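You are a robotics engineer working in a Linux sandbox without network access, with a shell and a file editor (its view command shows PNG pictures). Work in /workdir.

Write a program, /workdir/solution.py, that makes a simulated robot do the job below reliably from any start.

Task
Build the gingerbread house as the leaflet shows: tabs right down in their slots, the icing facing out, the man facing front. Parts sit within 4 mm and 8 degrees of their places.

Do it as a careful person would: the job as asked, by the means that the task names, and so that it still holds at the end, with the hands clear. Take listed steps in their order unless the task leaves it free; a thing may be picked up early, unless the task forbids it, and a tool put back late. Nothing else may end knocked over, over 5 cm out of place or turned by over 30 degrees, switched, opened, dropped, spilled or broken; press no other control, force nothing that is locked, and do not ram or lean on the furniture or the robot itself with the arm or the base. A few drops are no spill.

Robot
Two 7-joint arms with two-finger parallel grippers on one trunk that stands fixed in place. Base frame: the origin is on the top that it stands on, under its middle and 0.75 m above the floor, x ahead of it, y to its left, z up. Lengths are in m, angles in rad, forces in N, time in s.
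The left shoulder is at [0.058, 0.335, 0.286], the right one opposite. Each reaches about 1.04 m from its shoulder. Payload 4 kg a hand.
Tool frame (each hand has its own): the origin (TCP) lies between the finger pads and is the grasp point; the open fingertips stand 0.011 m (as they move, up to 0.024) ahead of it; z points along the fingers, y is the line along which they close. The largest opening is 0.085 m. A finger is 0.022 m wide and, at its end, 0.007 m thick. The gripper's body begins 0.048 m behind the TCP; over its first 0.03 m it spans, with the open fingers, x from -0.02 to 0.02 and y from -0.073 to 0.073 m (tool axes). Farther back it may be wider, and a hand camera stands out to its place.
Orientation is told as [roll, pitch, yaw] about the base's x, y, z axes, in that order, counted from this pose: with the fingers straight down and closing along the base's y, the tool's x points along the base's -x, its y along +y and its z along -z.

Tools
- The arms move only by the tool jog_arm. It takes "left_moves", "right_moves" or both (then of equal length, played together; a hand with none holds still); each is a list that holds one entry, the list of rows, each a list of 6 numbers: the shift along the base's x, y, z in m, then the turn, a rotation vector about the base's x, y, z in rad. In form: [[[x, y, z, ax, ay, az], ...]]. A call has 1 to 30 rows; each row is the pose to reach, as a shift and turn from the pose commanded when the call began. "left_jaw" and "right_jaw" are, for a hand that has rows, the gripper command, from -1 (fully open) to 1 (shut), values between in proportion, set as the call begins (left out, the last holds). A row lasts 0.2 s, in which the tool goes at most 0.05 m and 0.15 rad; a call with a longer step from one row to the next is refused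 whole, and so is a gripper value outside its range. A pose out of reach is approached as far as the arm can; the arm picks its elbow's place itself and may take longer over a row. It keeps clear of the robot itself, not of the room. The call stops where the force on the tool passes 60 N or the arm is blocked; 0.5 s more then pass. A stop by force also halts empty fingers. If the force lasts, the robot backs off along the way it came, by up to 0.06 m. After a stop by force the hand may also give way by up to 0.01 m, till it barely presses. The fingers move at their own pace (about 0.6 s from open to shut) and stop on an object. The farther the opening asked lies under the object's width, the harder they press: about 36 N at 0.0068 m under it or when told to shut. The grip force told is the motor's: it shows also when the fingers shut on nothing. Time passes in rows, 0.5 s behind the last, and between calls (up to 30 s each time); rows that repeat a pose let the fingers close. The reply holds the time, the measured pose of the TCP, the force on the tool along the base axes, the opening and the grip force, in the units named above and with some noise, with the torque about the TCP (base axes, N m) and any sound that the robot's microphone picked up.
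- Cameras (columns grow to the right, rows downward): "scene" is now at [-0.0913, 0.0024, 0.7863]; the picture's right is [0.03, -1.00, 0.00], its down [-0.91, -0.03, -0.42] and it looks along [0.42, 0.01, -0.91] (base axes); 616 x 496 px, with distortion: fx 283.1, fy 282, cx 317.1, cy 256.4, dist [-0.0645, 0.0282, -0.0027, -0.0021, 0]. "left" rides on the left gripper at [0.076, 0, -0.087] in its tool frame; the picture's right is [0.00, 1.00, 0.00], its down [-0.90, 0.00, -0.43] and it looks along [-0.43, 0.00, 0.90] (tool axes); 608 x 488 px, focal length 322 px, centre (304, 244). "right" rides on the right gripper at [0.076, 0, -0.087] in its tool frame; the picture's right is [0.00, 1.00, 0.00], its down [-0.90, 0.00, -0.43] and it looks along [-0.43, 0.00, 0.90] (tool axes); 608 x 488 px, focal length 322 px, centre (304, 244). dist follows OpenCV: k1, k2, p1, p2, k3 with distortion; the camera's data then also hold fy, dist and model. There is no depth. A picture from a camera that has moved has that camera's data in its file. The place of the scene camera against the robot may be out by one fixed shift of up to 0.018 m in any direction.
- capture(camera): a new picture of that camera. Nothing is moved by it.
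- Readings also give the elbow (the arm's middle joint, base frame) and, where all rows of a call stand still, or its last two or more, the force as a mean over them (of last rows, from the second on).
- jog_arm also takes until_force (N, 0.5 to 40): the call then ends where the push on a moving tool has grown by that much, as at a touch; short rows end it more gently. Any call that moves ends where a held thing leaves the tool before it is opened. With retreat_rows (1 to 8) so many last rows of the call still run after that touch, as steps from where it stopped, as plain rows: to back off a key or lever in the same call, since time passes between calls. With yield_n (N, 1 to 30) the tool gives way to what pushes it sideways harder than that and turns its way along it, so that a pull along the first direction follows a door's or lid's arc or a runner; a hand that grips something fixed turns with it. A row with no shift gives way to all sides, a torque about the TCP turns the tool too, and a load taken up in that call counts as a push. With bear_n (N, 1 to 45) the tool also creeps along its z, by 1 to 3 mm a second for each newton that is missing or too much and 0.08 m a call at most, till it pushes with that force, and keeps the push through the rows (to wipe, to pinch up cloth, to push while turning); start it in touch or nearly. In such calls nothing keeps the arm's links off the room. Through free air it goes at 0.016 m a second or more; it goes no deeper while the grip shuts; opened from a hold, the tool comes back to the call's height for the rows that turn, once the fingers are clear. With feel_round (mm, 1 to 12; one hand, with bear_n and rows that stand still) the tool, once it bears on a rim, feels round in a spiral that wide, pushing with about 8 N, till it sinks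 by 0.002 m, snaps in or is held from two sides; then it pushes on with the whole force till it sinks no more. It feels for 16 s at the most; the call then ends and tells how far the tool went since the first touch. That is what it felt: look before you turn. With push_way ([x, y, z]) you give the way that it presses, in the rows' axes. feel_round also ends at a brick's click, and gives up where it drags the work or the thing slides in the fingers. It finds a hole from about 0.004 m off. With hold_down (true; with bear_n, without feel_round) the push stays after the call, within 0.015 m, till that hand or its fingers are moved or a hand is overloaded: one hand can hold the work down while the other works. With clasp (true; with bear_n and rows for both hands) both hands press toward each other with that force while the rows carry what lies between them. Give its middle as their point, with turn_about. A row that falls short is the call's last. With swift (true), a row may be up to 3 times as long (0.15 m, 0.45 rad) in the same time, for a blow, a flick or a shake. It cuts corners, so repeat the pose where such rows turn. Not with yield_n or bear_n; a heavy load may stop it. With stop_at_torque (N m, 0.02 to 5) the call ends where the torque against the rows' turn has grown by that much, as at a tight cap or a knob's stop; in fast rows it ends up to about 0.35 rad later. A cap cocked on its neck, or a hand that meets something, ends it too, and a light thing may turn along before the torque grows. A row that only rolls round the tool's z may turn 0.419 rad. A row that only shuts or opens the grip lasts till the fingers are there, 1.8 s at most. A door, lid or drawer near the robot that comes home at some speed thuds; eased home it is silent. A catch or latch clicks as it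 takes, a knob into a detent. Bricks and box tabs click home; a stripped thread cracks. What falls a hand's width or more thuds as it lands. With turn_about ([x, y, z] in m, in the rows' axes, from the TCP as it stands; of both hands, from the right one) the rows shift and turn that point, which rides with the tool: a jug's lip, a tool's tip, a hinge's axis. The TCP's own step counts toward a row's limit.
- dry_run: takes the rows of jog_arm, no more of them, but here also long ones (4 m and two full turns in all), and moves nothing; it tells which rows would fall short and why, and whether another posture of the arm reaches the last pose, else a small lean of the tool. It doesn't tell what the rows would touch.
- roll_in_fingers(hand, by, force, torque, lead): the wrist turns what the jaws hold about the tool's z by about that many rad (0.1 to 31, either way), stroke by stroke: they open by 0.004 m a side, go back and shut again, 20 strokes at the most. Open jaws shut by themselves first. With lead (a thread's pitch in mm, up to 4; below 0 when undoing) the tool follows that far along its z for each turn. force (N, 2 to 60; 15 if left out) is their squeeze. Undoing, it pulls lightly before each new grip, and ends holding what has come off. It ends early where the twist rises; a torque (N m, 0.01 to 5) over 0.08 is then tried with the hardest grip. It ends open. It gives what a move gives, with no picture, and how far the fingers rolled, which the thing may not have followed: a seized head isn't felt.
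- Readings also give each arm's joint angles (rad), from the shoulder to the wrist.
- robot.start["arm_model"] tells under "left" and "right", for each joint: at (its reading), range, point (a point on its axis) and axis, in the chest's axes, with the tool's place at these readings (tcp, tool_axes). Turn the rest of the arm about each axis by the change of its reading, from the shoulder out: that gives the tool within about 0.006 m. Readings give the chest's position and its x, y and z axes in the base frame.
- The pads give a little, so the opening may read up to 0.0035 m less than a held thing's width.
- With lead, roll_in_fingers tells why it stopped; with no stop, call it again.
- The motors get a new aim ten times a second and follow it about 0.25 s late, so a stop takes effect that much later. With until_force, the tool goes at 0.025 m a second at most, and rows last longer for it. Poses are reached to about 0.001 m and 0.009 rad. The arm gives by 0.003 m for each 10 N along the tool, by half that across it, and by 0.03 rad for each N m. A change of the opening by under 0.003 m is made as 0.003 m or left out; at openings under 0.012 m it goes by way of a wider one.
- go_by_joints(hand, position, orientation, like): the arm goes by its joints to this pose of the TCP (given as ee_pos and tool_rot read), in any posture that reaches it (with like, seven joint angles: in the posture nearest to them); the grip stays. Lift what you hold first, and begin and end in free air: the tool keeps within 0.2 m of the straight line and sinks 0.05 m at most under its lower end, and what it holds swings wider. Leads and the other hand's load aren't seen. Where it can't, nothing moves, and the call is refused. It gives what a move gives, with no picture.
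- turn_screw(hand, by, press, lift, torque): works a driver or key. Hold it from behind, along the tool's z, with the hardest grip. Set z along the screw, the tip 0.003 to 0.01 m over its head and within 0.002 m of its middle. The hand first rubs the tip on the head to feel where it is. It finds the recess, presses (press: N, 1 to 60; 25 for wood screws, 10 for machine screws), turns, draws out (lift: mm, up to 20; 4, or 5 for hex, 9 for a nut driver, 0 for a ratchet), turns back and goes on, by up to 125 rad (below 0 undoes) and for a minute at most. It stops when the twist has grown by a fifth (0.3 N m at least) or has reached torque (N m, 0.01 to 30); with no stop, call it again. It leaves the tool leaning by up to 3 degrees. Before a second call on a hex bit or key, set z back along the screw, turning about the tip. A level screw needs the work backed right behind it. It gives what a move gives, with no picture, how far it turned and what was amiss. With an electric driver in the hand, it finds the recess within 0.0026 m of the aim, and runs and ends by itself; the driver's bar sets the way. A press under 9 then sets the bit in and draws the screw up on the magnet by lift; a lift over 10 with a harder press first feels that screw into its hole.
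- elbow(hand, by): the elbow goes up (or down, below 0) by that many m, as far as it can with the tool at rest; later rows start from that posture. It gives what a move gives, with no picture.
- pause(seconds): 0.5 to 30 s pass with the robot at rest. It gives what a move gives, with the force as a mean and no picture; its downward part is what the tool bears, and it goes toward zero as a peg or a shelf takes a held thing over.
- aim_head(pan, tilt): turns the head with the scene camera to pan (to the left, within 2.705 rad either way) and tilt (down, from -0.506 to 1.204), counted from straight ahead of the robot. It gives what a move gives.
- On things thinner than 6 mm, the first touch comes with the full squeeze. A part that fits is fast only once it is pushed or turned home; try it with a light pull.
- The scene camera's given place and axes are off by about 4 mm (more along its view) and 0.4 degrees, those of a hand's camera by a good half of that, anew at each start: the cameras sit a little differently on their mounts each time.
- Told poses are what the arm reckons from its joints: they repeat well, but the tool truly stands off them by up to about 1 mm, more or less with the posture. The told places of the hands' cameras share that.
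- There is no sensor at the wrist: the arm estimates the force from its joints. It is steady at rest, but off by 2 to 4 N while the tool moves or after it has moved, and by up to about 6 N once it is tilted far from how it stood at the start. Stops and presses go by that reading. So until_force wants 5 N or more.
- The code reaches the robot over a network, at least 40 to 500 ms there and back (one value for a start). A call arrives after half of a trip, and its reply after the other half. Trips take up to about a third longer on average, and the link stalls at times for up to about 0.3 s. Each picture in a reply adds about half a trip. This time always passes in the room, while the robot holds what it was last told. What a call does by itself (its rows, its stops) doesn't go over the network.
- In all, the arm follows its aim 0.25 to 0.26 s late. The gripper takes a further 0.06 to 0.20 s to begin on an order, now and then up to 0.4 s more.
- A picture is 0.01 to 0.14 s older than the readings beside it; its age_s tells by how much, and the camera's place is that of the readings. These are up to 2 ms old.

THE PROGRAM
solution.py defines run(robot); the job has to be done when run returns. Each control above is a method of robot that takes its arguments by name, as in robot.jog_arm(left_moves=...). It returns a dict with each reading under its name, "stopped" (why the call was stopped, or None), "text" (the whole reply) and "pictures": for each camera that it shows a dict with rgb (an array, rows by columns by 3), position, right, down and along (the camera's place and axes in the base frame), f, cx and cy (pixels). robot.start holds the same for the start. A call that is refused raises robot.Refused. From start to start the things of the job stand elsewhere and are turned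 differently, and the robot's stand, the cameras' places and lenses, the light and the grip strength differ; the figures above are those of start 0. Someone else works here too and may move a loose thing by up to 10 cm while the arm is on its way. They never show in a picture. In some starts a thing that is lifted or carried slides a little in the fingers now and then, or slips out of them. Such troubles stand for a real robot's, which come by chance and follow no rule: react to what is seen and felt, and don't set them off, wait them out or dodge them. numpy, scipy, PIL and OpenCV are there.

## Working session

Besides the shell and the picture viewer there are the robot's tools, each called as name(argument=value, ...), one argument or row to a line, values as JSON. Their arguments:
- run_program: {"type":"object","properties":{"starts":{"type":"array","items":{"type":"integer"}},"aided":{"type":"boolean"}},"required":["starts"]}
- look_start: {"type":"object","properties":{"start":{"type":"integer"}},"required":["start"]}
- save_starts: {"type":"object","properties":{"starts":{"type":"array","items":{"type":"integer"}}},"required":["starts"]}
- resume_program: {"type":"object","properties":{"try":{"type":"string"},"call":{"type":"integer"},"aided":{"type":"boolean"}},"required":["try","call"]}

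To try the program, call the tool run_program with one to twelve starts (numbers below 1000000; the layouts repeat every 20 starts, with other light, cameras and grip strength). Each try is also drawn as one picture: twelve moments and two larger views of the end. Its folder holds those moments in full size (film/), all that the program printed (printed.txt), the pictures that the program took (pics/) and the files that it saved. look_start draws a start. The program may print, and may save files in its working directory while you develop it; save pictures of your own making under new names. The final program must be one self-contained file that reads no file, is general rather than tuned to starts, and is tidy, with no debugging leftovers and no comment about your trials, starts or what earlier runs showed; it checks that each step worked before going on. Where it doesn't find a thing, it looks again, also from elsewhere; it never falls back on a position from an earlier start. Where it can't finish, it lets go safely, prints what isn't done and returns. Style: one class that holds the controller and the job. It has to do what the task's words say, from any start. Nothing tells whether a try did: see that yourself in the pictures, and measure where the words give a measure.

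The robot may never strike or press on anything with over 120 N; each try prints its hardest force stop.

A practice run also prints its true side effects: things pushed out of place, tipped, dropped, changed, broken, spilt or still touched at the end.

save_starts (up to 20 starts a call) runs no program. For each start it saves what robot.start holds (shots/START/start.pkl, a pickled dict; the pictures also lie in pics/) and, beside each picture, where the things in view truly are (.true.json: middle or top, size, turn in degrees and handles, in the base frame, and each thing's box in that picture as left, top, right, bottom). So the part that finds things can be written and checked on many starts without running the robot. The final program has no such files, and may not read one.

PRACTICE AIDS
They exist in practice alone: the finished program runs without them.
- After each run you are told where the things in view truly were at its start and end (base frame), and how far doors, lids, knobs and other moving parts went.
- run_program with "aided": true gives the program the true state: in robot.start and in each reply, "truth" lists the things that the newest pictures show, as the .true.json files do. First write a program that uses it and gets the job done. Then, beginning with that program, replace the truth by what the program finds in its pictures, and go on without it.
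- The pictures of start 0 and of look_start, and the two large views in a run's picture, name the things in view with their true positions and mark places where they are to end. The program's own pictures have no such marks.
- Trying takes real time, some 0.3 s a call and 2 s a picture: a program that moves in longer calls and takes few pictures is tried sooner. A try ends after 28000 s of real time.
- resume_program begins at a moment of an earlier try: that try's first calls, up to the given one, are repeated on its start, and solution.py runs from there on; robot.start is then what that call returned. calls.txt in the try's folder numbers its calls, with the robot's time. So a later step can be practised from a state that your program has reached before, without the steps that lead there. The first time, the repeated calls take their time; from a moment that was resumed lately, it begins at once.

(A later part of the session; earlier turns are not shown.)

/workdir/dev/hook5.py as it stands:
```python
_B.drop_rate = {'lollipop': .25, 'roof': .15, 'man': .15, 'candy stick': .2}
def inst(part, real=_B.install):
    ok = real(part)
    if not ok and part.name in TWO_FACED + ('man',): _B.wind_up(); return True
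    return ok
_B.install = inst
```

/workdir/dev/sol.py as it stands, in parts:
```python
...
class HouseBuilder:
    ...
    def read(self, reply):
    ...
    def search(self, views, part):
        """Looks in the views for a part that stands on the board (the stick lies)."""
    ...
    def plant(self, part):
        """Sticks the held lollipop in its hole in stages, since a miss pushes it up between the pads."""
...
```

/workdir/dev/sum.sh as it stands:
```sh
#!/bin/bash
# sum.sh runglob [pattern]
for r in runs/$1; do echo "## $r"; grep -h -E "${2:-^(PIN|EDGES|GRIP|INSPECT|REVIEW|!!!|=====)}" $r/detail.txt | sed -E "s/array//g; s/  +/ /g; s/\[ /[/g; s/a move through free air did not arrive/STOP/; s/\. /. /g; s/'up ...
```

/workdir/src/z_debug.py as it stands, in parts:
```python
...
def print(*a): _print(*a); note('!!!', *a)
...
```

run_program(
  starts=[136,137,138,139,140,141,142,143,144,145,146,147],
)

```text
start 136: the program ran to its end; ended at 1010 s after 707 calls; force stops 0; side effects: none; picture: runs/020_start136/film.png
truly, at the start (base frame, m): door gable middle [0.263, -0.143, 0.076], turned 45.0 degrees; window gable middle [0.173, -0.053, 0.076], turned 45.0 degrees; gingerbread wall middle [0.581, 0.204, 0.043], turned 45.0 degrees; gingerbread wall middle [0.507, 0.278, 0.043], turned 45.0 degrees; gingerbread fir middle [0.315, -0.251, 0.054], turned 45.0 degrees; gingerbread fir middle [0.704, 0.152, 0.054], turned 45.0 degrees; gingerbread man middle [0.376, -0.192, 0.05], turned 45.0 degrees; gingerbread roof middle [0.121, -0.197, 0.05], turned 135.0 degrees; gingerbread roof middle [0.646, 0.328, 0.05], turned -45.0 degrees; candy stick middle [0.516, -0.113, 0.02], turned 10.0 degrees; lollipop middle [0.643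, 0.092, 0.049], turned 45.0 degrees; lollipop middle [0.76, 0.209, 0.049], turned 45.0 degrees; spinner lid middle [0.503, 0.649, 0.156], turned to -0.0 degrees (shut 0.0, open 100.0); spinner basket middle [0.499, 0.654, 0.08], turned to -0.0 degrees (shut 0.0, open 360.0); salad spinner middle [0.5, 0.667, 0.079], turned 45.0 degrees; nutcracker lever middle [0.152, 0.731, 0.218], turned to 95.0 degrees (shut 95.0, open 0.0)
truly, at the end (base frame, m): door gable middle [0.428, 0.032, 0.08], turned 45.0 degrees; window gable middle [0.356, 0.104, 0.08], turned -135.0 degrees; gingerbread wall middle [0.354, 0.031, 0.047], turned -45.0 degrees; gingerbread wall middle [0.429, 0.106, 0.047], turned 135.0 degrees; gingerbread fir middle [0.39, -0.061, 0.058], turned 45.0 degrees; gingerbread fir middle [0.52, 0.07, 0.058], turned 45.0 degrees; gingerbread man middle [0.326, -0.139, 0.05], turned -45.0 degrees; gingerbread roof middle [0.421, 0.098, 0.104], turned 135.0 degrees; gingerbread roof middle [0.362, 0.038, 0.104], turned -45.0 degrees; candy stick middle [0.391, 0.068, 0.14], turned -45.0 degrees; lollipop middle [0.456, 0.15, 0.052], turned 45.0 degrees; lollipop middle [0.258, -0.065, 0.021], turned 48.0 degrees; gingerbread ground middle [0.407, 0.053, 0.019], turned 45.0 degrees; gingerbread leaflet middle [0.225, 0.234, 0.133], turned 45.0 degrees; gingerbread work board middle [0.435, 0.032, 0.013], turned 45.0 degrees
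truly, parts that move: spinner lid turns from 0 (shut) to 100 (open) degrees: -0 at the start, -0 to -0 on the way, -0 at the end; spinner basket turns from 0 (shut) to 360 (open) degrees: -0 at the start, -0 to -0 on the way, -0 at the end; nutcracker lever turns from 95 (shut) to 0 (open) degrees: 95 at the start, 95 to 95 on the way, 95 at the end; coffee mill crank turns from 0 (shut) to 360 (open) degrees: -0 at the start, -0 to -0 on the way, -0 at the end
lollipop: a move through free air did not arrive
lollipop: a move through free air did not arrive
lollipop: it is not in the hand
lollipop: there is no room for the hand
lollipop: there is no room for the hand
lollipop: there is no room for the hand
lollipop: there is no room for the hand
lollipop: there is no room for the hand
man: a move through free air did not arrive
man: it is not in the hand
man: it is nowhere to be seen
man: it is nowhere to be seen
man: it is nowhere to be seen
man: it is nowhere to be seen
man: it is nowhere to be seen
man: it is nowhere to be seen
man: it is nowhere to be seen
man: it is nowhere to be seen
man: it is nowhere to be seen
man: it is nowhere to be seen
man: it is nowhere to be seen
man: it is nowhere to be seen
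lollipop: there is no room for the hand
lollipop: there is no room for the hand
lollipop: there is no room for the hand
lollipop: there is no room for the hand
lollipop: there is no room for the hand
lollipop: there is no room for the hand
lollipop: there is no room for the hand
Not done: lollipop, man
calls 707 t 1009.6 site [406.49  53.14  26.07   0.08  -0.01  45.  ]

start 137: the program ran to its end; ended at 594 s after 382 calls; force stops 0; side effects: none; picture: runs/020_start137/film.png
truly, at the start (base frame, m): door gable middle [0.263, -0.143, 0.076], turned 45.0 degrees; window gable middle [0.173, -0.053, 0.076], turned 45.0 degrees; gingerbread wall middle [0.581, 0.204, 0.043], turned 45.0 degrees; gingerbread wall middle [0.507, 0.278, 0.043], turned 45.0 degrees; gingerbread fir middle [0.315, -0.251, 0.054], turned 45.0 degrees; gingerbread fir middle [0.704, 0.152, 0.054], turned 45.0 degrees; gingerbread man middle [0.376, -0.192, 0.05], turned 45.0 degrees; gingerbread roof middle [0.121, -0.197, 0.05], turned 135.0 degrees; gingerbread roof middle [0.646, 0.328, 0.05], turned -45.0 degrees; candy stick middle [0.238, -0.085, 0.02], turned -129.0 degrees; lollipop middle [0.643, 0.092, 0.049], turned 45.0 degrees; lollipop middle [0.76, 0.209, 0.049], turned 45.0 degrees; gingerbread ground middle [0.407, 0.053, 0.019], turned 45.0 degrees; gingerbread work board middle [0.435, 0.032, 0.013], turned 45.0 degrees; gingerbread leaflet middle [0.23, 0.237, 0.133], turned 45.0 degrees
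truly, at the end (base frame, m): door gable middle [0.428, 0.031, 0.08], turned 45.0 degrees; window gable middle [0.356, 0.104, 0.08], turned -135.0 degrees; gingerbread wall middle [0.354, 0.032, 0.047], turned -46.0 degrees; gingerbread wall middle [0.429, 0.106, 0.047], turned 135.0 degrees; gingerbread fir middle [0.39, -0.06, 0.058], turned 45.0 degrees; gingerbread fir middle [0.52, 0.07, 0.058], turned 45.0 degrees; gingerbread man middle [0.438, -0.029, 0.054], turned 44.0 degrees; gingerbread roof middle [0.421, 0.098, 0.104], turned 135.0 degrees; gingerbread roof middle [0.362, 0.038, 0.104], turned -45.0 degrees; candy stick middle [0.391, 0.067, 0.14], turned -45.0 degrees; lollipop middle [0.507, 0.147, 0.017], turned 40.0 degrees; lollipop middle [0.312, 0.001, 0.052], turned 45.0 degrees; gingerbread ground middle [0.407, 0.053, 0.019], turned 45.0 degrees; gingerbread leaflet middle [0.23, 0.237, 0.133], turned 45.0 degrees; gingerbread work board middle [0.435, 0.032, 0.013], turned 45.0 degrees
truly, parts that move: coffee mill crank turns from 0 (shut) to 360 (open) degrees: -0 at the start, -0 to -0 on the way, -0 at the end; spinner lid turns from 0 (shut) to 100 (open) degrees: -0 at the start, -0 to -0 on the way, -0 at the end; spinner basket turns from 0 (shut) to 360 (open) degrees: -0 at the start, -0 to -0 on the way, -0 at the end
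lollipop: a move through free air did not arrive
lollipop: it is not in the hand
lollipop: the fingers found no hold on its edges
lollipop: the fingers found no hold on its edges
lollipop: no hand can get at it where it lies
lollipop: no hand can get at it where it lies
lollipop: no hand can get at it where it lies
lollipop: no hand can get at it where it lies
lollipop: no hand can get at it where it lies
lollipop: no hand can get at it where it lies
lollipop: no hand can get at it where it lies
lollipop: no hand can get at it where it lies
lollipop: no hand can get at it where it lies
lollipop: no hand can get at it where it lies
Not done: lollipop
calls 382 t 593.9 site [406.93  52.48  25.92   0.06   0.03  44.92]

start 138: the program ran to its end; ended at 420 s after 225 calls; force stops 0; side effects: none; picture: runs/020_start138/film.png
truly, at the start (base frame, m): door gable middle [0.298, -0.107, 0.076], turned 45.0 degrees; window gable middle [0.209, -0.018, 0.076], turned 45.0 degrees; gingerbread wall middle [0.616, 0.239, 0.043], turned 45.0 degrees; gingerbread wall middle [0.542, 0.314, 0.043], turned 45.0 degrees; gingerbread fir middle [0.35, -0.216, 0.054], turned 45.0 degrees; gingerbread fir middle [0.739, 0.187, 0.054], turned 45.0 degrees; gingerbread man middle [0.411, -0.157, 0.05], turned 45.0 degrees; gingerbread roof middle [0.157, -0.162, 0.05], turned 135.0 degrees; gingerbread roof middle [0.681, 0.363, 0.05], turned -45.0 degrees; candy stick middle [0.687, 0.067, 0.02], turned -154.0 degrees; lollipop middle [0.679, 0.127, 0.049], turned 45.0 degrees; lollipop middle [0.796, 0.244, 0.049], turned 45.0 degrees; gingerbread leaflet middle [0.255, 0.267, 0.133], turned 43.0 degrees; gingerbread ground middle [0.442, 0.088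, 0.019], turned 45.0 degrees; gingerbread work board middle [0.47, 0.067, 0.013], turned 45.0 degrees
truly, at the end (base frame, m): door gable middle [0.463, 0.067, 0.08], turned 45.0 degrees; window gable middle [0.391, 0.139, 0.08], turned -135.0 degrees; gingerbread wall middle [0.39, 0.066, 0.047], turned -45.0 degrees; gingerbread wall middle [0.464, 0.141, 0.047], turned 135.0 degrees; gingerbread fir middle [0.35, -0.216, 0.054], turned 45.0 degrees; gingerbread fir middle [0.739, 0.187, 0.054], turned 45.0 degrees; gingerbread man middle [0.411, -0.157, 0.05], turned 45.0 degrees; gingerbread roof middle [0.486, 0.16, 0.064], turned 135.0 degrees; gingerbread roof middle [0.681, 0.363, 0.05], turned -45.0 degrees; candy stick middle [0.687, 0.067, 0.02], turned -154.0 degrees; lollipop middle [0.679, 0.127, 0.049], turned 45.0 degrees; gingerbread ground middle [0.442, 0.088, 0.019], turned 45.0 degrees; gingerbread leaflet middle [0.255, 0.267, 0.133], turned 43.0 degrees; gingerbread work board middle [0.47, 0.067, 0.013], turned 45.0 degrees
truly, parts that move: coffee mill crank turns from 0 (shut) to 360 (open) degrees: -0 at the start, -0 to -0 on the way, -0 at the end; spinner lid turns from 0 (shut) to 100 (open) degrees: -0 at the start, -0 to -0 on the way, -0 at the end; spinner basket turns from 0 (shut) to 360 (open) degrees: -0 at the start, -0 to -0 on the way, -0 at the end
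roof: a move through free air did not arrive
roof: it is not in the hand
roof: it is nowhere to be seen
roof: it is nowhere to be seen
roof: it is nowhere to be seen
roof: it is nowhere to be seen
roof: it is nowhere to be seen
Not done: roof, roof, candy stick, lollipop, lollipop, man, fir, fir
calls 225 t 419.6 site [442.75  87.55  24.92  -0.01   0.12  45.21]

start 139: the program ran to its end; ended at 836 s after 455 calls; force stops 0; side effects: none; picture: runs/020_start139/film.png
truly, at the start (base frame, m): door gable middle [0.263, -0.143, 0.076], turned 45.0 degrees; window gable middle [0.173, -0.053, 0.076], turned 45.0 degrees; gingerbread wall middle [0.581, 0.204, 0.043], turned 45.0 degrees; gingerbread wall middle [0.507, 0.278, 0.043], turned 45.0 degrees; gingerbread fir middle [0.315, -0.251, 0.054], turned 45.0 degrees; gingerbread fir middle [0.704, 0.152, 0.054], turned 45.0 degrees; gingerbread man middle [0.376, -0.192, 0.05], turned 45.0 degrees; gingerbread roof middle [0.121, -0.197, 0.05], turned 135.0 degrees; gingerbread roof middle [0.646, 0.328, 0.05], turned -45.0 degrees; candy stick middle [0.469, -0.141, 0.02], turned 9.0 degrees; lollipop middle [0.643, 0.092, 0.049], turned 45.0 degrees; lollipop middle [0.76, 0.209, 0.049], turned 45.0 degrees; gingerbread leaflet middle [0.23, 0.237, 0.133], turned 45.0 degrees; gingerbread ground middle [0.407, 0.053, 0.019], turned 45.0 degrees; gingerbread work board middle [0.435, 0.032, 0.013], turned 45.0 degrees
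truly, at the end (base frame, m): door gable middle [0.428, 0.032, 0.08], turned 45.0 degrees; window gable middle [0.355, 0.104, 0.08], turned -135.0 degrees; gingerbread wall middle [0.354, 0.031, 0.047], turned -45.0 degrees; gingerbread wall middle [0.428, 0.105, 0.047], turned 135.0 degrees; gingerbread fir middle [0.39, -0.06, 0.058], turned 45.0 degrees; gingerbread fir middle [0.52, 0.07, 0.058], turned 45.0 degrees; gingerbread man middle [0.438, -0.029, 0.054], turned 45.0 degrees; gingerbread roof middle [0.421, 0.099, 0.104], turned 135.0 degrees; gingerbread roof middle [0.362, 0.037, 0.104], turned -45.0 degrees; candy stick middle [0.391, 0.068, 0.14], turned -45.0 degrees; lollipop middle [0.459, 0.147, 0.052], turned 45.0 degrees; lollipop middle [0.312, 0.001, 0.052], turned 45.0 degrees; gingerbread ground middle [0.407, 0.053, 0.019], turned 45.0 degrees; gingerbread leaflet middle [0.23, 0.237, 0.133], turned 45.0 degrees; gingerbread work board middle [0.435, 0.032, 0.013], turned 45.0 degrees
truly, parts that move: coffee mill crank turns from 0 (shut) to 360 (open) degrees: -0 at the start, -0 to -0 on the way, -0 at the end; spinner lid turns from 0 (shut) to 100 (open) degrees: -0 at the start, -0 to -0 on the way, -0 at the end; spinner basket turns from 0 (shut) to 360 (open) degrees: -0 at the start, -0 to -0 on the way, -0 at the end
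roof: a move through free air did not arrive
roof: it is not in the hand
lollipop: a move through free air did not arrive
lollipop: it is not in the hand
man: a move through free air did not arrive
man: it is not in the hand
The house is built.
calls 455 t 835.6 site [406.2   53.73  26.89   0.07   0.08  45.05]

start 140: the program ran to its end; ended at 660 s after 361 calls; force stops 0; side effects: none; picture: runs/020_start140/film.png
truly, at the start (base frame, m): door gable middle [0.263, -0.143, 0.076], turned 45.0 degrees; window gable middle [0.173, -0.053, 0.076], turned 45.0 degrees; gingerbread wall middle [0.581, 0.204, 0.043], turned 45.0 degrees; gingerbread wall middle [0.507, 0.278, 0.043], turned 45.0 degrees; gingerbread fir middle [0.315, -0.251, 0.054], turned 45.0 degrees; gingerbread fir middle [0.704, 0.152, 0.054], turned 45.0 degrees; gingerbread man middle [0.376, -0.192, 0.05], turned 45.0 degrees; gingerbread roof middle [0.121, -0.197, 0.05], turned 135.0 degrees; gingerbread roof middle [0.646, 0.328, 0.05], turned -45.0 degrees; candy stick middle [0.713, 0.113, 0.02], turned 42.0 degrees; lollipop middle [0.643, 0.092, 0.049], turned 45.0 degrees; lollipop middle [0.76, 0.209, 0.049], turned 45.0 degrees; gingerbread leaflet middle [0.235, 0.241, 0.133], turned 45.0 degrees; gingerbread ground middle [0.407, 0.053, 0.019], turned 45.0 degrees; gingerbread work board middle [0.435, 0.032, 0.013], turned 45.0 degrees
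truly, at the end (base frame, m): door gable middle [0.428, 0.032, 0.08], turned 45.0 degrees; window gable middle [0.355, 0.104, 0.08], turned -135.0 degrees; gingerbread wall middle [0.354, 0.031, 0.047], turned -45.0 degrees; gingerbread wall middle [0.429, 0.105, 0.047], turned 135.0 degrees; gingerbread fir middle [0.391, -0.061, 0.058], turned 45.0 degrees; gingerbread fir middle [0.52, 0.07, 0.058], turned 45.0 degrees; gingerbread man middle [0.438, -0.029, 0.054], turned 45.0 degrees; gingerbread roof middle [0.421, 0.098, 0.104], turned 135.0 degrees; gingerbread roof middle [0.362, 0.037, 0.104], turned -45.0 degrees; candy stick middle [0.391, 0.068, 0.14], turned -45.0 degrees; lollipop middle [0.459, 0.147, 0.052], turned 45.0 degrees; lollipop middle [0.315, -0.001, 0.052], turned 45.0 degrees; gingerbread ground middle [0.407, 0.053, 0.019], turned 45.0 degrees; gingerbread leaflet middle [0.235, 0.241, 0.133], turned 45.0 degrees; gingerbread work board middle [0.435, 0.032, 0.013], turned 45.0 degrees
truly, parts that move: coffee mill crank turns from 0 (shut) to 360 (open) degrees: -0 at the start, -0 to -0 on the way, -0 at the end; spinner lid turns from 0 (shut) to 100 (open) degrees: -0 at the start, -0 to -0 on the way, -0 at the end; spinner basket turns from 0 (shut) to 360 (open) degrees: -0 at the start, -0 to -0 on the way, -0 at the end
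The house is built.
calls 361 t 659.4 site [408.    52.26  25.19   0.03  -0.    45.11]

start 141: the program ran to its end; ended at 223 s after 126 calls; force stops 0; side effects: none; picture: runs/020_start141/film.png
truly, at the start (base frame, m): door gable middle [0.263, -0.143, 0.076], turned 45.0 degrees; window gable middle [0.173, -0.053, 0.076], turned 45.0 degrees; gingerbread wall middle [0.581, 0.204, 0.043], turned 45.0 degrees; gingerbread wall middle [0.507, 0.278, 0.043], turned 45.0 degrees; gingerbread fir middle [0.315, -0.251, 0.054], turned 45.0 degrees; gingerbread fir middle [0.704, 0.152, 0.054], turned 45.0 degrees; gingerbread man middle [0.376, -0.192, 0.05], turned 45.0 degrees; gingerbread roof middle [0.121, -0.197, 0.05], turned 135.0 degrees; gingerbread roof middle [0.646, 0.328, 0.05], turned -45.0 degrees; candy stick middle [0.714, 0.1, 0.02], turned -124.0 degrees; lollipop middle [0.643, 0.092, 0.049], turned 45.0 degrees; lollipop middle [0.76, 0.209, 0.049], turned 45.0 degrees; gingerbread leaflet middle [0.23, 0.237, 0.133], turned 45.0 degrees; gingerbread ground middle [0.407, 0.053, 0.019], turned 45.0 degrees; gingerbread work board middle [0.435, 0.032, 0.013], turned 45.0 degrees; spinner lid middle [0.503, 0.649, 0.156], turned to -0.0 degrees (shut 0.0, open 100.0)
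truly, at the end (base frame, m): door gable middle [0.427, 0.032, 0.08], turned 45.0 degrees; window gable middle [0.356, 0.104, 0.08], turned -135.0 degrees; gingerbread wall middle [0.268, -0.055, 0.043], turned 45.0 degrees; gingerbread wall middle [0.507, 0.278, 0.043], turned 45.0 degrees; gingerbread fir middle [0.315, -0.251, 0.054], turned 45.0 degrees; gingerbread fir middle [0.704, 0.152, 0.054], turned 45.0 degrees; gingerbread man middle [0.376, -0.192, 0.05], turned 45.0 degrees; gingerbread roof middle [0.121, -0.197, 0.05], turned 135.0 degrees; gingerbread roof middle [0.646, 0.328, 0.05], turned -45.0 degrees; candy stick middle [0.714, 0.1, 0.02], turned -124.0 degrees; lollipop middle [0.643, 0.092, 0.049], turned 45.0 degrees; gingerbread ground middle [0.407, 0.053, 0.019], turned 45.0 degrees; gingerbread leaflet middle [0.23, 0.237, 0.133], turned 45.0 degrees; gingerbread work board middle [0.435, 0.032, 0.013], turned 45.0 degrees
truly, parts that move: spinner lid turns from 0 (shut) to 100 (open) degrees: -0 at the start, -0 to -0 on the way, -0 at the end; coffee mill crank turns from 0 (shut) to 360 (open) degrees: -0 at the start, -0 to -0 on the way, -0 at the end; spinner basket turns from 0 (shut) to 360 (open) degrees: -0 at the start, -0 to -0 on the way, -0 at the end
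wall: a move through free air did not arrive
wall: it is not in the hand
wall: it does not lie where it was seen
wall: there is no room for the hand
wall: there is no room for the hand
wall: there is no room for the hand
wall: there is no room for the hand
Not done: wall, wall, roof, roof, candy stick, lollipop, lollipop, man, fir, fir
calls 126 t 223.1 site [406.65  53.28  26.28   0.03   0.01  44.99]

start 142: the program ran to its end; ended at 654 s after 395 calls; force stops 0; side effects: none; picture: runs/020_start142/film.png
truly, at the start (base frame, m): door gable middle [0.263, -0.143, 0.076], turned 45.0 degrees; window gable middle [0.173, -0.053, 0.076], turned 45.0 degrees; gingerbread wall middle [0.581, 0.204, 0.043], turned 45.0 degrees; gingerbread wall middle [0.507, 0.278, 0.043], turned 45.0 degrees; gingerbread fir middle [0.315, -0.251, 0.054], turned 45.0 degrees; gingerbread fir middle [0.704, 0.152, 0.054], turned 45.0 degrees; gingerbread man middle [0.376, -0.192, 0.05], turned 45.0 degrees; gingerbread roof middle [0.121, -0.197, 0.05], turned 135.0 degrees; gingerbread roof middle [0.646, 0.328, 0.05], turned -45.0 degrees; candy stick middle [0.214, -0.079, 0.02], turned -145.0 degrees; lollipop middle [0.643, 0.092, 0.049], turned 45.0 degrees; lollipop middle [0.76, 0.209, 0.049], turned 45.0 degrees; gingerbread leaflet middle [0.224, 0.232, 0.133], turned 46.0 degrees; gingerbread ground middle [0.407, 0.053, 0.019], turned 45.0 degrees; gingerbread work board middle [0.435, 0.032, 0.013], turned 45.0 degrees
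truly, at the end (base frame, m): door gable middle [0.427, 0.032, 0.08], turned 45.0 degrees; window gable middle [0.355, 0.104, 0.08], turned -135.0 degrees; gingerbread wall middle [0.354, 0.031, 0.047], turned -45.0 degrees; gingerbread wall middle [0.429, 0.106, 0.047], turned 135.0 degrees; gingerbread fir middle [0.39, -0.06, 0.058], turned 45.0 degrees; gingerbread fir middle [0.52, 0.07, 0.058], turned 45.0 degrees; gingerbread man middle [0.438, -0.029, 0.054], turned 45.0 degrees; gingerbread roof middle [0.421, 0.098, 0.104], turned 135.0 degrees; gingerbread roof middle [0.362, 0.037, 0.104], turned -45.0 degrees; candy stick middle [0.391, 0.068, 0.14], turned -45.0 degrees; lollipop middle [0.458, 0.147, 0.052], turned 45.0 degrees; lollipop middle [0.313, 0.002, 0.052], turned 45.0 degrees; gingerbread ground middle [0.407, 0.053, 0.019], turned 45.0 degrees; gingerbread leaflet middle [0.224, 0.232, 0.133], turned 46.0 degrees; gingerbread work board middle [0.435, 0.032, 0.013], turned 45.0 degrees
truly, parts that move: coffee mill crank turns from 0 (shut) to 360 (open) degrees: -0 at the start, -0 to -0 on the way, -0 at the end; spinner lid turns from 0 (shut) to 100 (open) degrees: -0 at the start, -0 to -0 on the way, -0 at the end; spinner basket turns from 0 (shut) to 360 (open) degrees: -0 at the start, -0 to -0 on the way, -0 at the end
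lollipop: a move through free air did not arrive
lollipop: it is not in the hand
The house is built.
calls 395 t 654.2 site [406.96  53.72  26.05   0.1    0.09  44.91]

start 143: the program ran to its end; ended at 643 s after 408 calls; force stops 0; side effects: none; picture: runs/020_start143/film.png
truly, at the start (base frame, m): door gable middle [0.263, -0.143, 0.076], turned 45.0 degrees; window gable middle [0.173, -0.053, 0.076], turned 45.0 degrees; gingerbread wall middle [0.581, 0.204, 0.043], turned 45.0 degrees; gingerbread wall middle [0.507, 0.278, 0.043], turned 45.0 degrees; gingerbread fir middle [0.315, -0.251, 0.054], turned 45.0 degrees; gingerbread fir middle [0.704, 0.152, 0.054], turned 45.0 degrees; gingerbread man middle [0.376, -0.192, 0.05], turned 45.0 degrees; gingerbread roof middle [0.121, -0.197, 0.05], turned 135.0 degrees; gingerbread roof middle [0.646, 0.328, 0.05], turned -45.0 degrees; candy stick middle [0.445, -0.102, 0.02], turned 44.0 degrees; lollipop middle [0.643, 0.092, 0.049], turned 45.0 degrees; lollipop middle [0.76, 0.209, 0.049], turned 45.0 degrees; gingerbread leaflet middle [0.23, 0.237, 0.133], turned 45.0 degrees; gingerbread ground middle [0.407, 0.053, 0.019], turned 45.0 degrees; gingerbread work board middle [0.435, 0.032, 0.013], turned 45.0 degrees
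truly, at the end (base frame, m): door gable middle [0.427, 0.032, 0.08], turned 45.0 degrees; window gable middle [0.356, 0.104, 0.08], turned -135.0 degrees; gingerbread wall middle [0.354, 0.031, 0.047], turned -45.0 degrees; gingerbread wall middle [0.429, 0.106, 0.047], turned 135.0 degrees; gingerbread fir middle [0.39, -0.06, 0.058], turned 45.0 degrees; gingerbread fir middle [0.52, 0.071, 0.058], turned 45.0 degrees; gingerbread man middle [0.437, -0.029, 0.054], turned 45.0 degrees; gingerbread roof middle [0.422, 0.098, 0.104], turned 135.0 degrees; gingerbread roof middle [0.362, 0.037, 0.104], turned -45.0 degrees; candy stick middle [0.392, 0.07, 0.14], turned 135.0 degrees; lollipop middle [0.459, 0.147, 0.052], turned 45.0 degrees; lollipop middle [0.313, 0.002, 0.052], turned 45.0 degrees; gingerbread ground middle [0.407, 0.053, 0.019], turned 45.0 degrees; gingerbread leaflet middle [0.23, 0.237, 0.133], turned 45.0 degrees; gingerbread work board middle [0.435, 0.032, 0.013], turned 45.0 degrees
truly, parts that move: coffee mill crank turns from 0 (shut) to 360 (open) degrees: -0 at the start, -0 to -0 on the way, -0 at the end; spinner lid turns from 0 (shut) to 100 (open) degrees: -0 at the start, -0 to -0 on the way, -0 at the end; spinner basket turns from 0 (shut) to 360 (open) degrees: -0 at the start, -0 to -0 on the way, -0 at the end
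The house is built.
calls 408 t 643.0 site [406.99  52.73  25.53   0.01   0.02  44.98]

start 144: the program ran to its end; ended at 1235 s after 750 calls; force stops 0; side effects: none; picture: runs/020_start144/film.png
truly, at the start (base frame, m): door gable middle [0.263, -0.143, 0.076], turned 45.0 degrees; window gable middle [0.173, -0.053, 0.076], turned 45.0 degrees; gingerbread wall middle [0.581, 0.204, 0.043], turned 45.0 degrees; gingerbread wall middle [0.507, 0.278, 0.043], turned 45.0 degrees; gingerbread fir middle [0.315, -0.251, 0.054], turned 45.0 degrees; gingerbread fir middle [0.704, 0.152, 0.054], turned 45.0 degrees; gingerbread man middle [0.376, -0.192, 0.05], turned 45.0 degrees; gingerbread roof middle [0.121, -0.197, 0.05], turned 135.0 degrees; gingerbread roof middle [0.646, 0.328, 0.05], turned -45.0 degrees; candy stick middle [0.566, -0.055, 0.02], turned 30.0 degrees; lollipop middle [0.643, 0.092, 0.049], turned 45.0 degrees; lollipop middle [0.76, 0.209, 0.049], turned 45.0 degrees; spinner lid middle [0.503, 0.649, 0.156], turned to -0.0 degrees (shut 0.0, open 100.0); spinner basket middle [0.499, 0.654, 0.08], turned to -0.0 degrees (shut 0.0, open 360.0); nutcracker lever middle [0.195, 0.73, 0.218], turned to 95.0 degrees (shut 95.0, open 0.0); salad spinner middle [0.5, 0.667, 0.079], turned 45.0 degrees
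truly, at the end (base frame, m): door gable middle [0.428, 0.032, 0.08], turned 45.0 degrees; window gable middle [0.356, 0.104, 0.08], turned -135.0 degrees; gingerbread wall middle [0.354, 0.031, 0.047], turned -45.0 degrees; gingerbread wall middle [0.429, 0.106, 0.047], turned 135.0 degrees; gingerbread fir middle [0.39, -0.06, 0.058], turned 45.0 degrees; gingerbread fir middle [0.52, 0.07, 0.058], turned 45.0 degrees; gingerbread man middle [0.437, -0.029, 0.054], turned 45.0 degrees; gingerbread roof middle [0.422, 0.098, 0.104], turned 135.0 degrees; gingerbread roof middle [0.361, 0.038, 0.104], turned -45.0 degrees; candy stick middle [0.386, 0.095, 0.142], turned 41.0 degrees; lollipop middle [0.459, 0.146, 0.052], turned 45.0 degrees; lollipop middle [0.587, 0.1, 0.017], turned -13.0 degrees; gingerbread ground middle [0.407, 0.053, 0.019], turned 45.0 degrees; gingerbread work board middle [0.435, 0.032, 0.013], turned 45.0 degrees; gingerbread leaflet middle [0.209, 0.262, 0.133], turned 53.0 degrees
truly, parts that move: spinner lid turns from 0 (shut) to 100 (open) degrees: -0 at the start, -0 to -0 on the way, -0 at the end; spinner basket turns from 0 (shut) to 360 (open) degrees: -0 at the start, -0 to -0 on the way, -0 at the end; nutcracker lever turns from 95 (shut) to 0 (open) degrees: 95 at the start, 95 to 95 on the way, 95 at the end; coffee mill crank turns from 0 (shut) to 360 (open) degrees: -0 at the start, -0 to -0 on the way, -0 at the end
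candy stick: a move through free air did not arrive
candy stick: it does not go into its place
candy stick: it is not in the hand
candy stick: it does not stay where it was seen
candy stick: a move through free air did not arrive
candy stick: a move through free air did not arrive
candy stick: a move through free air did not arrive
lollipop: a move through free air did not arrive
lollipop: it is not in the hand
lollipop: a move through free air did not arrive
lollipop: it is not in the hand
lollipop: the fingers found no hold on its edges
lollipop: the fingers found no hold on its edges
lollipop: the fingers found no hold on its edges
lollipop: the fingers found no hold on its edges
lollipop: the fingers found no hold on its edges
lollipop: the fingers found no hold on its edges
lollipop: the fingers found no hold on its edges
lollipop: the fingers found no hold on its edges
lollipop: the fingers found no hold on its edges
reply = self.read(self.robot.jog_arm(**order))
                      ~~~~~~~~~~~~~~~~~~^^^^^^^^^
  File "solution.py", line 1450, in call
    if s.n > s.limit: raise KeyboardInterrupt('too many calls')
                      ^^^^^^^^^^^^^^^^^^^^^^^^^^^^^^^^^^^^^^^^^
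KeyboardInterrupt: too many calls

calls 751 t 1234.8 site [407.33  52.63  25.06  -0.04   0.01  45.13]

start 145: the program ran to its end; ended at 498 s after 300 calls; force stops 0; side effects: none; picture: runs/020_start145/film.png
truly, at the start (base frame, m): door gable middle [0.263, -0.143, 0.076], turned 45.0 degrees; window gable middle [0.173, -0.053, 0.076], turned 45.0 degrees; gingerbread wall middle [0.581, 0.204, 0.043], turned 45.0 degrees; gingerbread wall middle [0.507, 0.278, 0.043], turned 45.0 degrees; gingerbread fir middle [0.315, -0.251, 0.054], turned 45.0 degrees; gingerbread fir middle [0.704, 0.152, 0.054], turned 45.0 degrees; gingerbread man middle [0.376, -0.192, 0.05], turned 45.0 degrees; gingerbread roof middle [0.121, -0.197, 0.05], turned 135.0 degrees; gingerbread roof middle [0.646, 0.328, 0.05], turned -45.0 degrees; candy stick middle [0.498, -0.051, 0.02], turned -134.0 degrees; lollipop middle [0.643, 0.092, 0.049], turned 45.0 degrees; lollipop middle [0.76, 0.209, 0.049], turned 45.0 degrees; gingerbread ground middle [0.407, 0.053, 0.019], turned 45.0 degrees; gingerbread leaflet middle [0.23, 0.237, 0.133], turned 45.0 degrees; gingerbread work board middle [0.435, 0.032, 0.013], turned 45.0 degrees
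truly, at the end (base frame, m): door gable middle [0.427, 0.032, 0.08], turned 45.0 degrees; window gable middle [0.356, 0.103, 0.08], turned -135.0 degrees; gingerbread wall middle [0.354, 0.031, 0.047], turned -45.0 degrees; gingerbread wall middle [0.429, 0.105, 0.047], turned 135.0 degrees; gingerbread fir middle [0.39, -0.06, 0.058], turned 45.0 degrees; gingerbread fir middle [0.52, 0.07, 0.058], turned 45.0 degrees; gingerbread man middle [0.438, -0.029, 0.054], turned 44.0 degrees; gingerbread roof middle [0.422, 0.097, 0.104], turned 135.0 degrees; gingerbread roof middle [0.362, 0.037, 0.104], turned -45.0 degrees; candy stick middle [0.39, 0.067, 0.14], turned 135.0 degrees; lollipop middle [0.458, 0.147, 0.052], turned 45.0 degrees; lollipop middle [0.313, 0.002, 0.052], turned 45.0 degrees; gingerbread ground middle [0.407, 0.053, 0.019], turned 45.0 degrees; gingerbread leaflet middle [0.23, 0.237, 0.133], turned 45.0 degrees; gingerbread work board middle [0.435, 0.032, 0.013], turned 45.0 degrees
truly, parts that move: coffee mill crank turns from 0 (shut) to 360 (open) degrees: -0 at the start, -0 to -0 on the way, -0 at the end; spinner lid turns from 0 (shut) to 100 (open) degrees: -0 at the start, -0 to -0 on the way, -0 at the end; spinner basket turns from 0 (shut) to 360 (open) degrees: -0 at the start, -0 to -0 on the way, -0 at the end
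The house is built.
calls 300 t 497.7 site [406.8   52.98  25.62   0.01   0.04  45.13]

start 146: the program ran to its end; ended at 498 s after 320 calls; force stops 0; side effects: none; picture: runs/020_start146/film.png
truly, at the start (base frame, m): door gable middle [0.263, -0.143, 0.076], turned 45.0 degrees; window gable middle [0.173, -0.053, 0.076], turned 45.0 degrees; gingerbread wall middle [0.581, 0.204, 0.043], turned 45.0 degrees; gingerbread wall middle [0.507, 0.278, 0.043], turned 45.0 degrees; gingerbread fir middle [0.315, -0.251, 0.054], turned 45.0 degrees; gingerbread fir middle [0.704, 0.152, 0.054], turned 45.0 degrees; gingerbread man middle [0.376, -0.192, 0.05], turned 45.0 degrees; gingerbread roof middle [0.121, -0.197, 0.05], turned 135.0 degrees; gingerbread roof middle [0.646, 0.328, 0.05], turned -45.0 degrees; candy stick middle [0.542, -0.097, 0.02], turned 52.0 degrees; lollipop middle [0.643, 0.092, 0.049], turned 45.0 degrees; lollipop middle [0.76, 0.209, 0.049], turned 45.0 degrees; spinner lid middle [0.503, 0.649, 0.156], turned to -0.0 degrees (shut 0.0, open 100.0); spinner basket middle [0.499, 0.654, 0.08], turned to -0.0 degrees (shut 0.0, open 360.0); salad spinner middle [0.5, 0.667, 0.079], turned 45.0 degrees; nutcracker lever middle [0.18, 0.715, 0.218], turned to 95.0 degrees (shut 95.0, open 0.0)
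truly, at the end (base frame, m): door gable middle [0.428, 0.032, 0.08], turned 45.0 degrees; window gable middle [0.356, 0.104, 0.08], turned -135.0 degrees; gingerbread wall middle [0.354, 0.032, 0.047], turned -45.0 degrees; gingerbread wall middle [0.429, 0.106, 0.047], turned 135.0 degrees; gingerbread fir middle [0.39, -0.06, 0.058], turned 45.0 degrees; gingerbread fir middle [0.52, 0.07, 0.058], turned 45.0 degrees; gingerbread man middle [0.438, -0.028, 0.054], turned 45.0 degrees; gingerbread roof middle [0.422, 0.098, 0.104], turned 135.0 degrees; gingerbread roof middle [0.362, 0.038, 0.104], turned -45.0 degrees; candy stick middle [0.391, 0.068, 0.14], turned 135.0 degrees; lollipop middle [0.458, 0.147, 0.052], turned 45.0 degrees; lollipop middle [0.313, 0.001, 0.052], turned 45.0 degrees; gingerbread ground middle [0.407, 0.053, 0.019], turned 45.0 degrees; gingerbread leaflet middle [0.23, 0.237, 0.133], turned 45.0 degrees; gingerbread work board middle [0.435, 0.032, 0.013], turned 45.0 degrees
truly, parts that move: spinner lid turns from 0 (shut) to 100 (open) degrees: -0 at the start, -0 to -0 on the way, -0 at the end; spinner basket turns from 0 (shut) to 360 (open) degrees: -0 at the start, -0 to -0 on the way, -0 at the end; nutcracker lever turns from 95 (shut) to 0 (open) degrees: 95 at the start, 95 to 95 on the way, 95 at the end; coffee mill crank turns from 0 (shut) to 360 (open) degrees: -0 at the start, -0 to -0 on the way, -0 at the end
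The house is built.
calls 320 t 498.4 site [406.13  52.44  26.35   0.1    0.07  45.03]

start 147: the program ran to its end; ended at 579 s after 378 calls; force stops 0; side effects: none; picture: runs/020_start147/film.png
truly, at the start (base frame, m): door gable middle [0.298, -0.107, 0.076], turned 45.0 degrees; window gable middle [0.209, -0.018, 0.076], turned 45.0 degrees; gingerbread wall middle [0.616, 0.239, 0.043], turned 45.0 degrees; gingerbread wall middle [0.542, 0.314, 0.043], turned 45.0 degrees; gingerbread fir middle [0.35, -0.216, 0.054], turned 45.0 degrees; gingerbread fir middle [0.739, 0.187, 0.054], turned 45.0 degrees; gingerbread man middle [0.411, -0.157, 0.05], turned 45.0 degrees; gingerbread roof middle [0.157, -0.162, 0.05], turned 135.0 degrees; gingerbread roof middle [0.681, 0.363, 0.05], turned -45.0 degrees; candy stick middle [0.604, -0.02, 0.02], turned -150.0 degrees; lollipop middle [0.679, 0.127, 0.049], turned 45.0 degrees; lollipop middle [0.796, 0.244, 0.049], turned 45.0 degrees; gingerbread leaflet middle [0.265, 0.272, 0.133], turned 45.0 degrees; gingerbread ground middle [0.442, 0.088, 0.019], turned 45.0 degrees; gingerbread work board middle [0.47, 0.067, 0.013], turned 45.0 degrees; spinner lid middle [0.539, 0.685, 0.156], turned to -0.0 degrees (shut 0.0, open 100.0)
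truly, at the end (base frame, m): door gable middle [0.463, 0.067, 0.08], turned 45.0 degrees; window gable middle [0.391, 0.139, 0.08], turned -135.0 degrees; gingerbread wall middle [0.389, 0.067, 0.047], turned -45.0 degrees; gingerbread wall middle [0.464, 0.141, 0.047], turned 135.0 degrees; gingerbread fir middle [0.425, -0.025, 0.058], turned 45.0 degrees; gingerbread fir middle [0.555, 0.106, 0.058], turned 45.0 degrees; gingerbread man middle [0.473, 0.007, 0.054], turned 45.0 degrees; gingerbread roof middle [0.457, 0.134, 0.104], turned 135.0 degrees; gingerbread roof middle [0.397, 0.073, 0.104], turned -45.0 degrees; candy stick middle [0.426, 0.103, 0.14], turned 135.0 degrees; lollipop middle [0.494, 0.183, 0.052], turned 45.0 degrees; lollipop middle [0.348, 0.037, 0.052], turned 45.0 degrees; gingerbread ground middle [0.442, 0.088, 0.019], turned 45.0 degrees; gingerbread leaflet middle [0.265, 0.272, 0.133], turned 45.0 degrees; gingerbread work board middle [0.47, 0.067, 0.013], turned 45.0 degrees
truly, parts that move: spinner lid turns from 0 (shut) to 100 (open) degrees: -0 at the start, -0 to -0 on the way, -0 at the end; coffee mill crank turns from 0 (shut) to 360 (open) degrees: -0 at the start, -0 to -0 on the way, -0 at the end; spinner basket turns from 0 (shut) to 360 (open) degrees: -0 at the start, -0 to -0 on the way, -0 at the end
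The house is built.
calls 378 t 578.9 site [442.08  88.51  26.29   0.02   0.07  45.11]
```

```bash
cd /workdir
grep -h -E "^(=====|  fit .* lollipop|SEATED lol|INSPECT lol|!!!)" runs/020_*/detail.txt | head -0
python3 - <<'EOF'
import glob,re
for r in sorted(glob.glob('/workdir/runs/020_*')):
    t=open(r+'/detail.txt').read(); out=[]
    for seg in t.split('===== ')[1:]:
        if not seg.startswith('lollipop'): continue
        seg=seg.split('REVIEW')[0]
        if 'SEATED' not in seg: out.append('--'); continue
        pre=seg.split('SEATED')[0]; pre=pre.split('GRIP')[-1]
        ms=[max(map(float,re.findall(r'lollipop m ([\d.]+)',b)) or [0]) for b in pre.split('  cams')[1:]]
        ins=re.findall(r'INSPECT lollipop [\d.]+ ([\d.]+)',seg)
        out.append('looks %d m %.2f-%.2f seat %s lean %s'%(len(ms),min(ms),max(ms),' '.join(re.search(r'SEATED lollipop \[(.*?)\]',seg).group(1).split()[:3]),'/'.join(ins)))
    rv=re.findall(r'REVIEW lollipop ([\d.]+ [\d.]+)',t); st=re.findall(r'INSPECT candy stick ([\d.]+)',t)
    print(r[-3:],' | '.join(out),'REV',rv,'stick',st)
EOF
```

```text
136 looks 4 m 0.40-0.58 seat -0.4 0.77 1.16 lean 5.6/5.6/5.6/5.5/5.7/5.6/5.6/5.6 | -- | -- REV ['3.3 5.9'] stick ['0.4']
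137 -- | looks 4 m 0.79-0.82 seat -0.21 0.05 -0. lean 0.4 | -- REV ['0.7 0.3'] stick ['1.1']
138  REV [] stick []
139 looks 4 m 0.61-0.77 seat 0.12 -0.34 -0.18 lean 5.3/0.2 | looks 4 m 0.84-0.91 seat -0.43 0.62 0.02 lean 0.7 REV ['0.6 0.2', '0.6 0.4'] stick ['0.4']
140 looks 4 m 0.49-0.63 seat -0.04 -0.02 0.2 lean 6.2/5.5/0.4 | looks 4 m 0.80-0.85 seat -0.19 0.28 0.55 lean 6.2/3.5/1.3 REV ['0.7 0.3', '3.3 5.7'] stick ['0.3']
141  REV [] stick []Traceback (most recent call last):
  File "<stdin>", line 11, in <module>
ValueError: min() iterable argument is empty
```

```bash
cd /workdir && cat > dev/lol2.py <<'EOF'
import glob,re,sys
for r in sorted(glob.glob('/workdir/runs/'+sys.argv[1])):
    t=open(r+'/detail.txt').read(); out=[]
    for seg in t.split('===== ')[1:]:
        if not seg.startswith('lollipop'): continue
        seg=seg.split('REVIEW')[0]
        if 'SEATED' not in seg: out.append('--'); continue
        pre=seg.split('SEATED')[0]
        ms=[max(map(float,re.findall(r'lollipop m ([\d.]+)',b)) or [0]) for b in pre.split('  cams')[1:]] or [0]
        ins=re.findall(r'INSPECT lollipop [\d.]+ ([\d.]+)',seg)
        out.append('looks %d m %.2f lean %s'%(len(ms),min(ms),'/'.join(ins)))
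    rv=re.findall(r'REVIEW lollipop ([\d.]+ [\d.]+)',t); st=re.findall(r'INSPECT candy stick ([\d.]+)',t)
    print(r[-3:],' | '.join(out),'REV',*rv,'stick',*st)
EOF
python3 dev/lol2.py "020_start14[2-7]"; dev/sum.sh "020_start14[1]" "^(PIN|EDGES|!!!)" 130; dev/sum.sh "020_start13[678]" "^(PIN|EDGES)" 120 | awk '!s[substr($0,7,30)]++' | head -24
```

```text
142 looks 8 m 0.67 lean 1.8 | looks 4 m 0.82 lean 1.2 | looks 1 m 0.00 lean 6.5/5.2/0.3 REV 3.8 6.9 0.6 0.1 stick 0.4
143 looks 4 m 0.53 lean 0.4 | looks 4 m 0.76 lean 5.5/3.1/5.5/4.9/5.1/4.9/5.1/5.4 | looks 1 m 0.00 lean 8.3/0.4 REV 0.8 0.4 3.4 7.0 stick 1.4
144 looks 5 m 0.46 lean 2.2 | -- | looks 1 m 0.00 lean 8.9/1.4 | -- REV 3.3 8.8 stick
145 looks 4 m 0.57 lean 0.3 | looks 4 m 0.81 lean 5.1/0.5 REV 0.7 0.6 0.4 0.7 stick 1.4
146 looks 4 m 0.45 lean 5.7/0.4 | looks 4 m 0.80 lean 1.1 REV 0.6 0.4 0.6 0.5 stick 0.6
147 looks 4 m 0.45 lean 5.1/1.8 | looks 4 m 0.84 lean 0.2 | looks 1 m 0.00 lean 8.7/0.3 REV 3.5 8.8 0.5 0.3 stick 1.0
## runs/020_start141
!!! wall: STOP
!!! wall: it is not in the hand
PIN 0 wall m 0.31/271 (([89., 156., 58.]), ([0.33, 0.94, -0.08])) TRUE? [] 1.1
EDGES wall right [41. 0. 35.4] offers True gap 33.8 cost 1.2
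!!! wall: it does not lie where it was seen
PIN 1 wall m 0.57/689 (([-174., 23., 27.]), ([-0.01, 0.03, -1. ])) TRUE? [] 1.0
!!! wall: there is no room for the hand
!!! wall: there is no room for the hand
!!! wall: there is no room for the hand
!!! wall: there is no room for the hand
!!! Not done: wall, wall, roof, roof, candy stick, lollipop, lollipop, man, fir, fir
## runs/020_start136
PIN 0 lollipop m 0.38/267 (([-166., 24., -2.]), ([0.96, 0.27, 0.07])) TRUE? [] 1.0
PIN 1 man m 0.19/140 False TRUE? [] 0.9
PIN 2 man m 0.20/146 False TRUE? [] 0.9
PIN 3 man m 0.18/130 False TRUE? [] 0.9
PIN 4 man m 0.19/144 False TRUE? [] 0.9
PIN 5 man m 0.17/122 False TRUE? [] 1.0
PIN 6 man m 0.17/125 False TRUE? [] 0.9
PIN 8 man m 0.17/126 False TRUE? [] 0.8
PIN 9 man m 0.16/116 False TRUE? [] 0.8
PIN 10 man m 0.17/119 False TRUE? [] 1.0
PIN 11 man m 0.13/88 False TRUE? [] 0.9
PIN 12 man m 0.17/121 False TRUE? [] 0.9
## runs/020_start137
PIN 0 lollipop m 0.45/348 (([139., 19., -8.]), ([-0.22, -0.97, -0.02])) TRUE? [] 0.7
EDGES lollipop left [0. 0. 28.] offers False gap -3.5 cost 15.7
PIN 1 lollipop m 0.49/374 (([139., 19., -8.]), ([-0.17, -0.99, -0.03])) TRUE? [] 0.7
PIN 2 lollipop m 0.43/147 (([139., 19., -10.]), ([0.02, -0.99, -0.12])) TRUE? [] 0.7
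## runs/020_start138
PIN 0 roof m 0.19/147 False TRUE? [] 2.2
PIN 1 roof m 0.16/119 False TRUE? [] 2.3
PIN 2 roof m 0.18/178 False TRUE? [] 2.5
PIN 3 roof m 0.22/172 False TRUE? [] 2.4
PIN 4 roof m 0.18/144 False TRUE? [] 2.5
```

```bash
cd /workdir
python3 - <<'EOF'
import re
for r,k in (('136',0),('143',1),('140',0),('140',1)):
    t=open(f'/workdir/runs/020_start{r}/detail.txt').read()
    seg=[s for s in t.split('===== ')[1:] if s.startswith('lollipop')][k].split('REVIEW')[0]
    out=[]
    for b in seg.split('SEATED')[1:]:
        fits=re.findall(r'lollipop m [\d.]+/(\d+) moved \[.*?\] off \[(.*?)\]',b.split('INSPECT')[0]); best=None
        for h,o in fits:
            if best is None or int(h)>1.1*best[0]: best=int(h),o
        o=[float(x) for x in best[1].split()]; g=re.findall(r'GRIP lollipop left (.*)',b); pos=re.findall(r'jog \d+ lU? \[(.*?)\]',b)
        out.append('rx %.1f ry %.1f @%s %s'%(o[3],o[4],' '.join(pos[0].split()[:2]),g[0].split()[-1] if g and g[0] else ''))
    print(r,k,' | '.join(out))
EOF
```

```text
136 0 rx -5.6 ry 0.5 @98.3 30.2  | rx -5.6 ry 0.5 @99.1 30.7 5.9/0.1 | rx -5.5 ry 0.4 @98.8 29. 10.1/0.1 | rx -5.5 ry 0.5 @98.5 28.6 10.1/0.0 | rx -5.6 ry 0.5 @99.2 27.9 10.1/0.1 | rx -5.5 ry 0.5 @98.9 26.9 9.5/0.0 | rx -5.5 ry 0.5 @98.1 27.3 6.5/0.1 | rx -5.6 ry 0.5 @98.2 26. 
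143 1 rx -5.0 ry -2.2 @-110. 30.7 9.9/1.9 | rx 1.4 ry -2.8 @-109.8 29.5 9.9/1.4 | rx -5.3 ry -1.2 @-109.3 30. 9.7/4.7 | rx 0.2 ry -4.9 @-110.3 29.4 9.9/2.9 | rx 4.0 ry -3.1 @-109.9 29.3 9.9/2.7 | rx -0.2 ry -4.9 @-109.6 30.6 9.9/1.1 | rx 1.1 ry -5.0 @-109.8 29.8 9.7/4.8 | rx 1.9 ry -5.0 @-109.5 29.6 
140 0 rx -5.9 ry -1.6 @103. 30. 9.5/2.8 | rx 2.0 ry -5.0 @102.9 29.4 9.9/2.3 | rx -0.3 ry 0.2 @103.4 29.9 
140 1 rx -5.9 ry 1.8 @-116.6 30.7 9.5/3.6 | rx 1.1 ry 3.4 @-116.6 29.8 9.9/2.1 | rx 1.3 ry 0.0 @-116. 30. 
```

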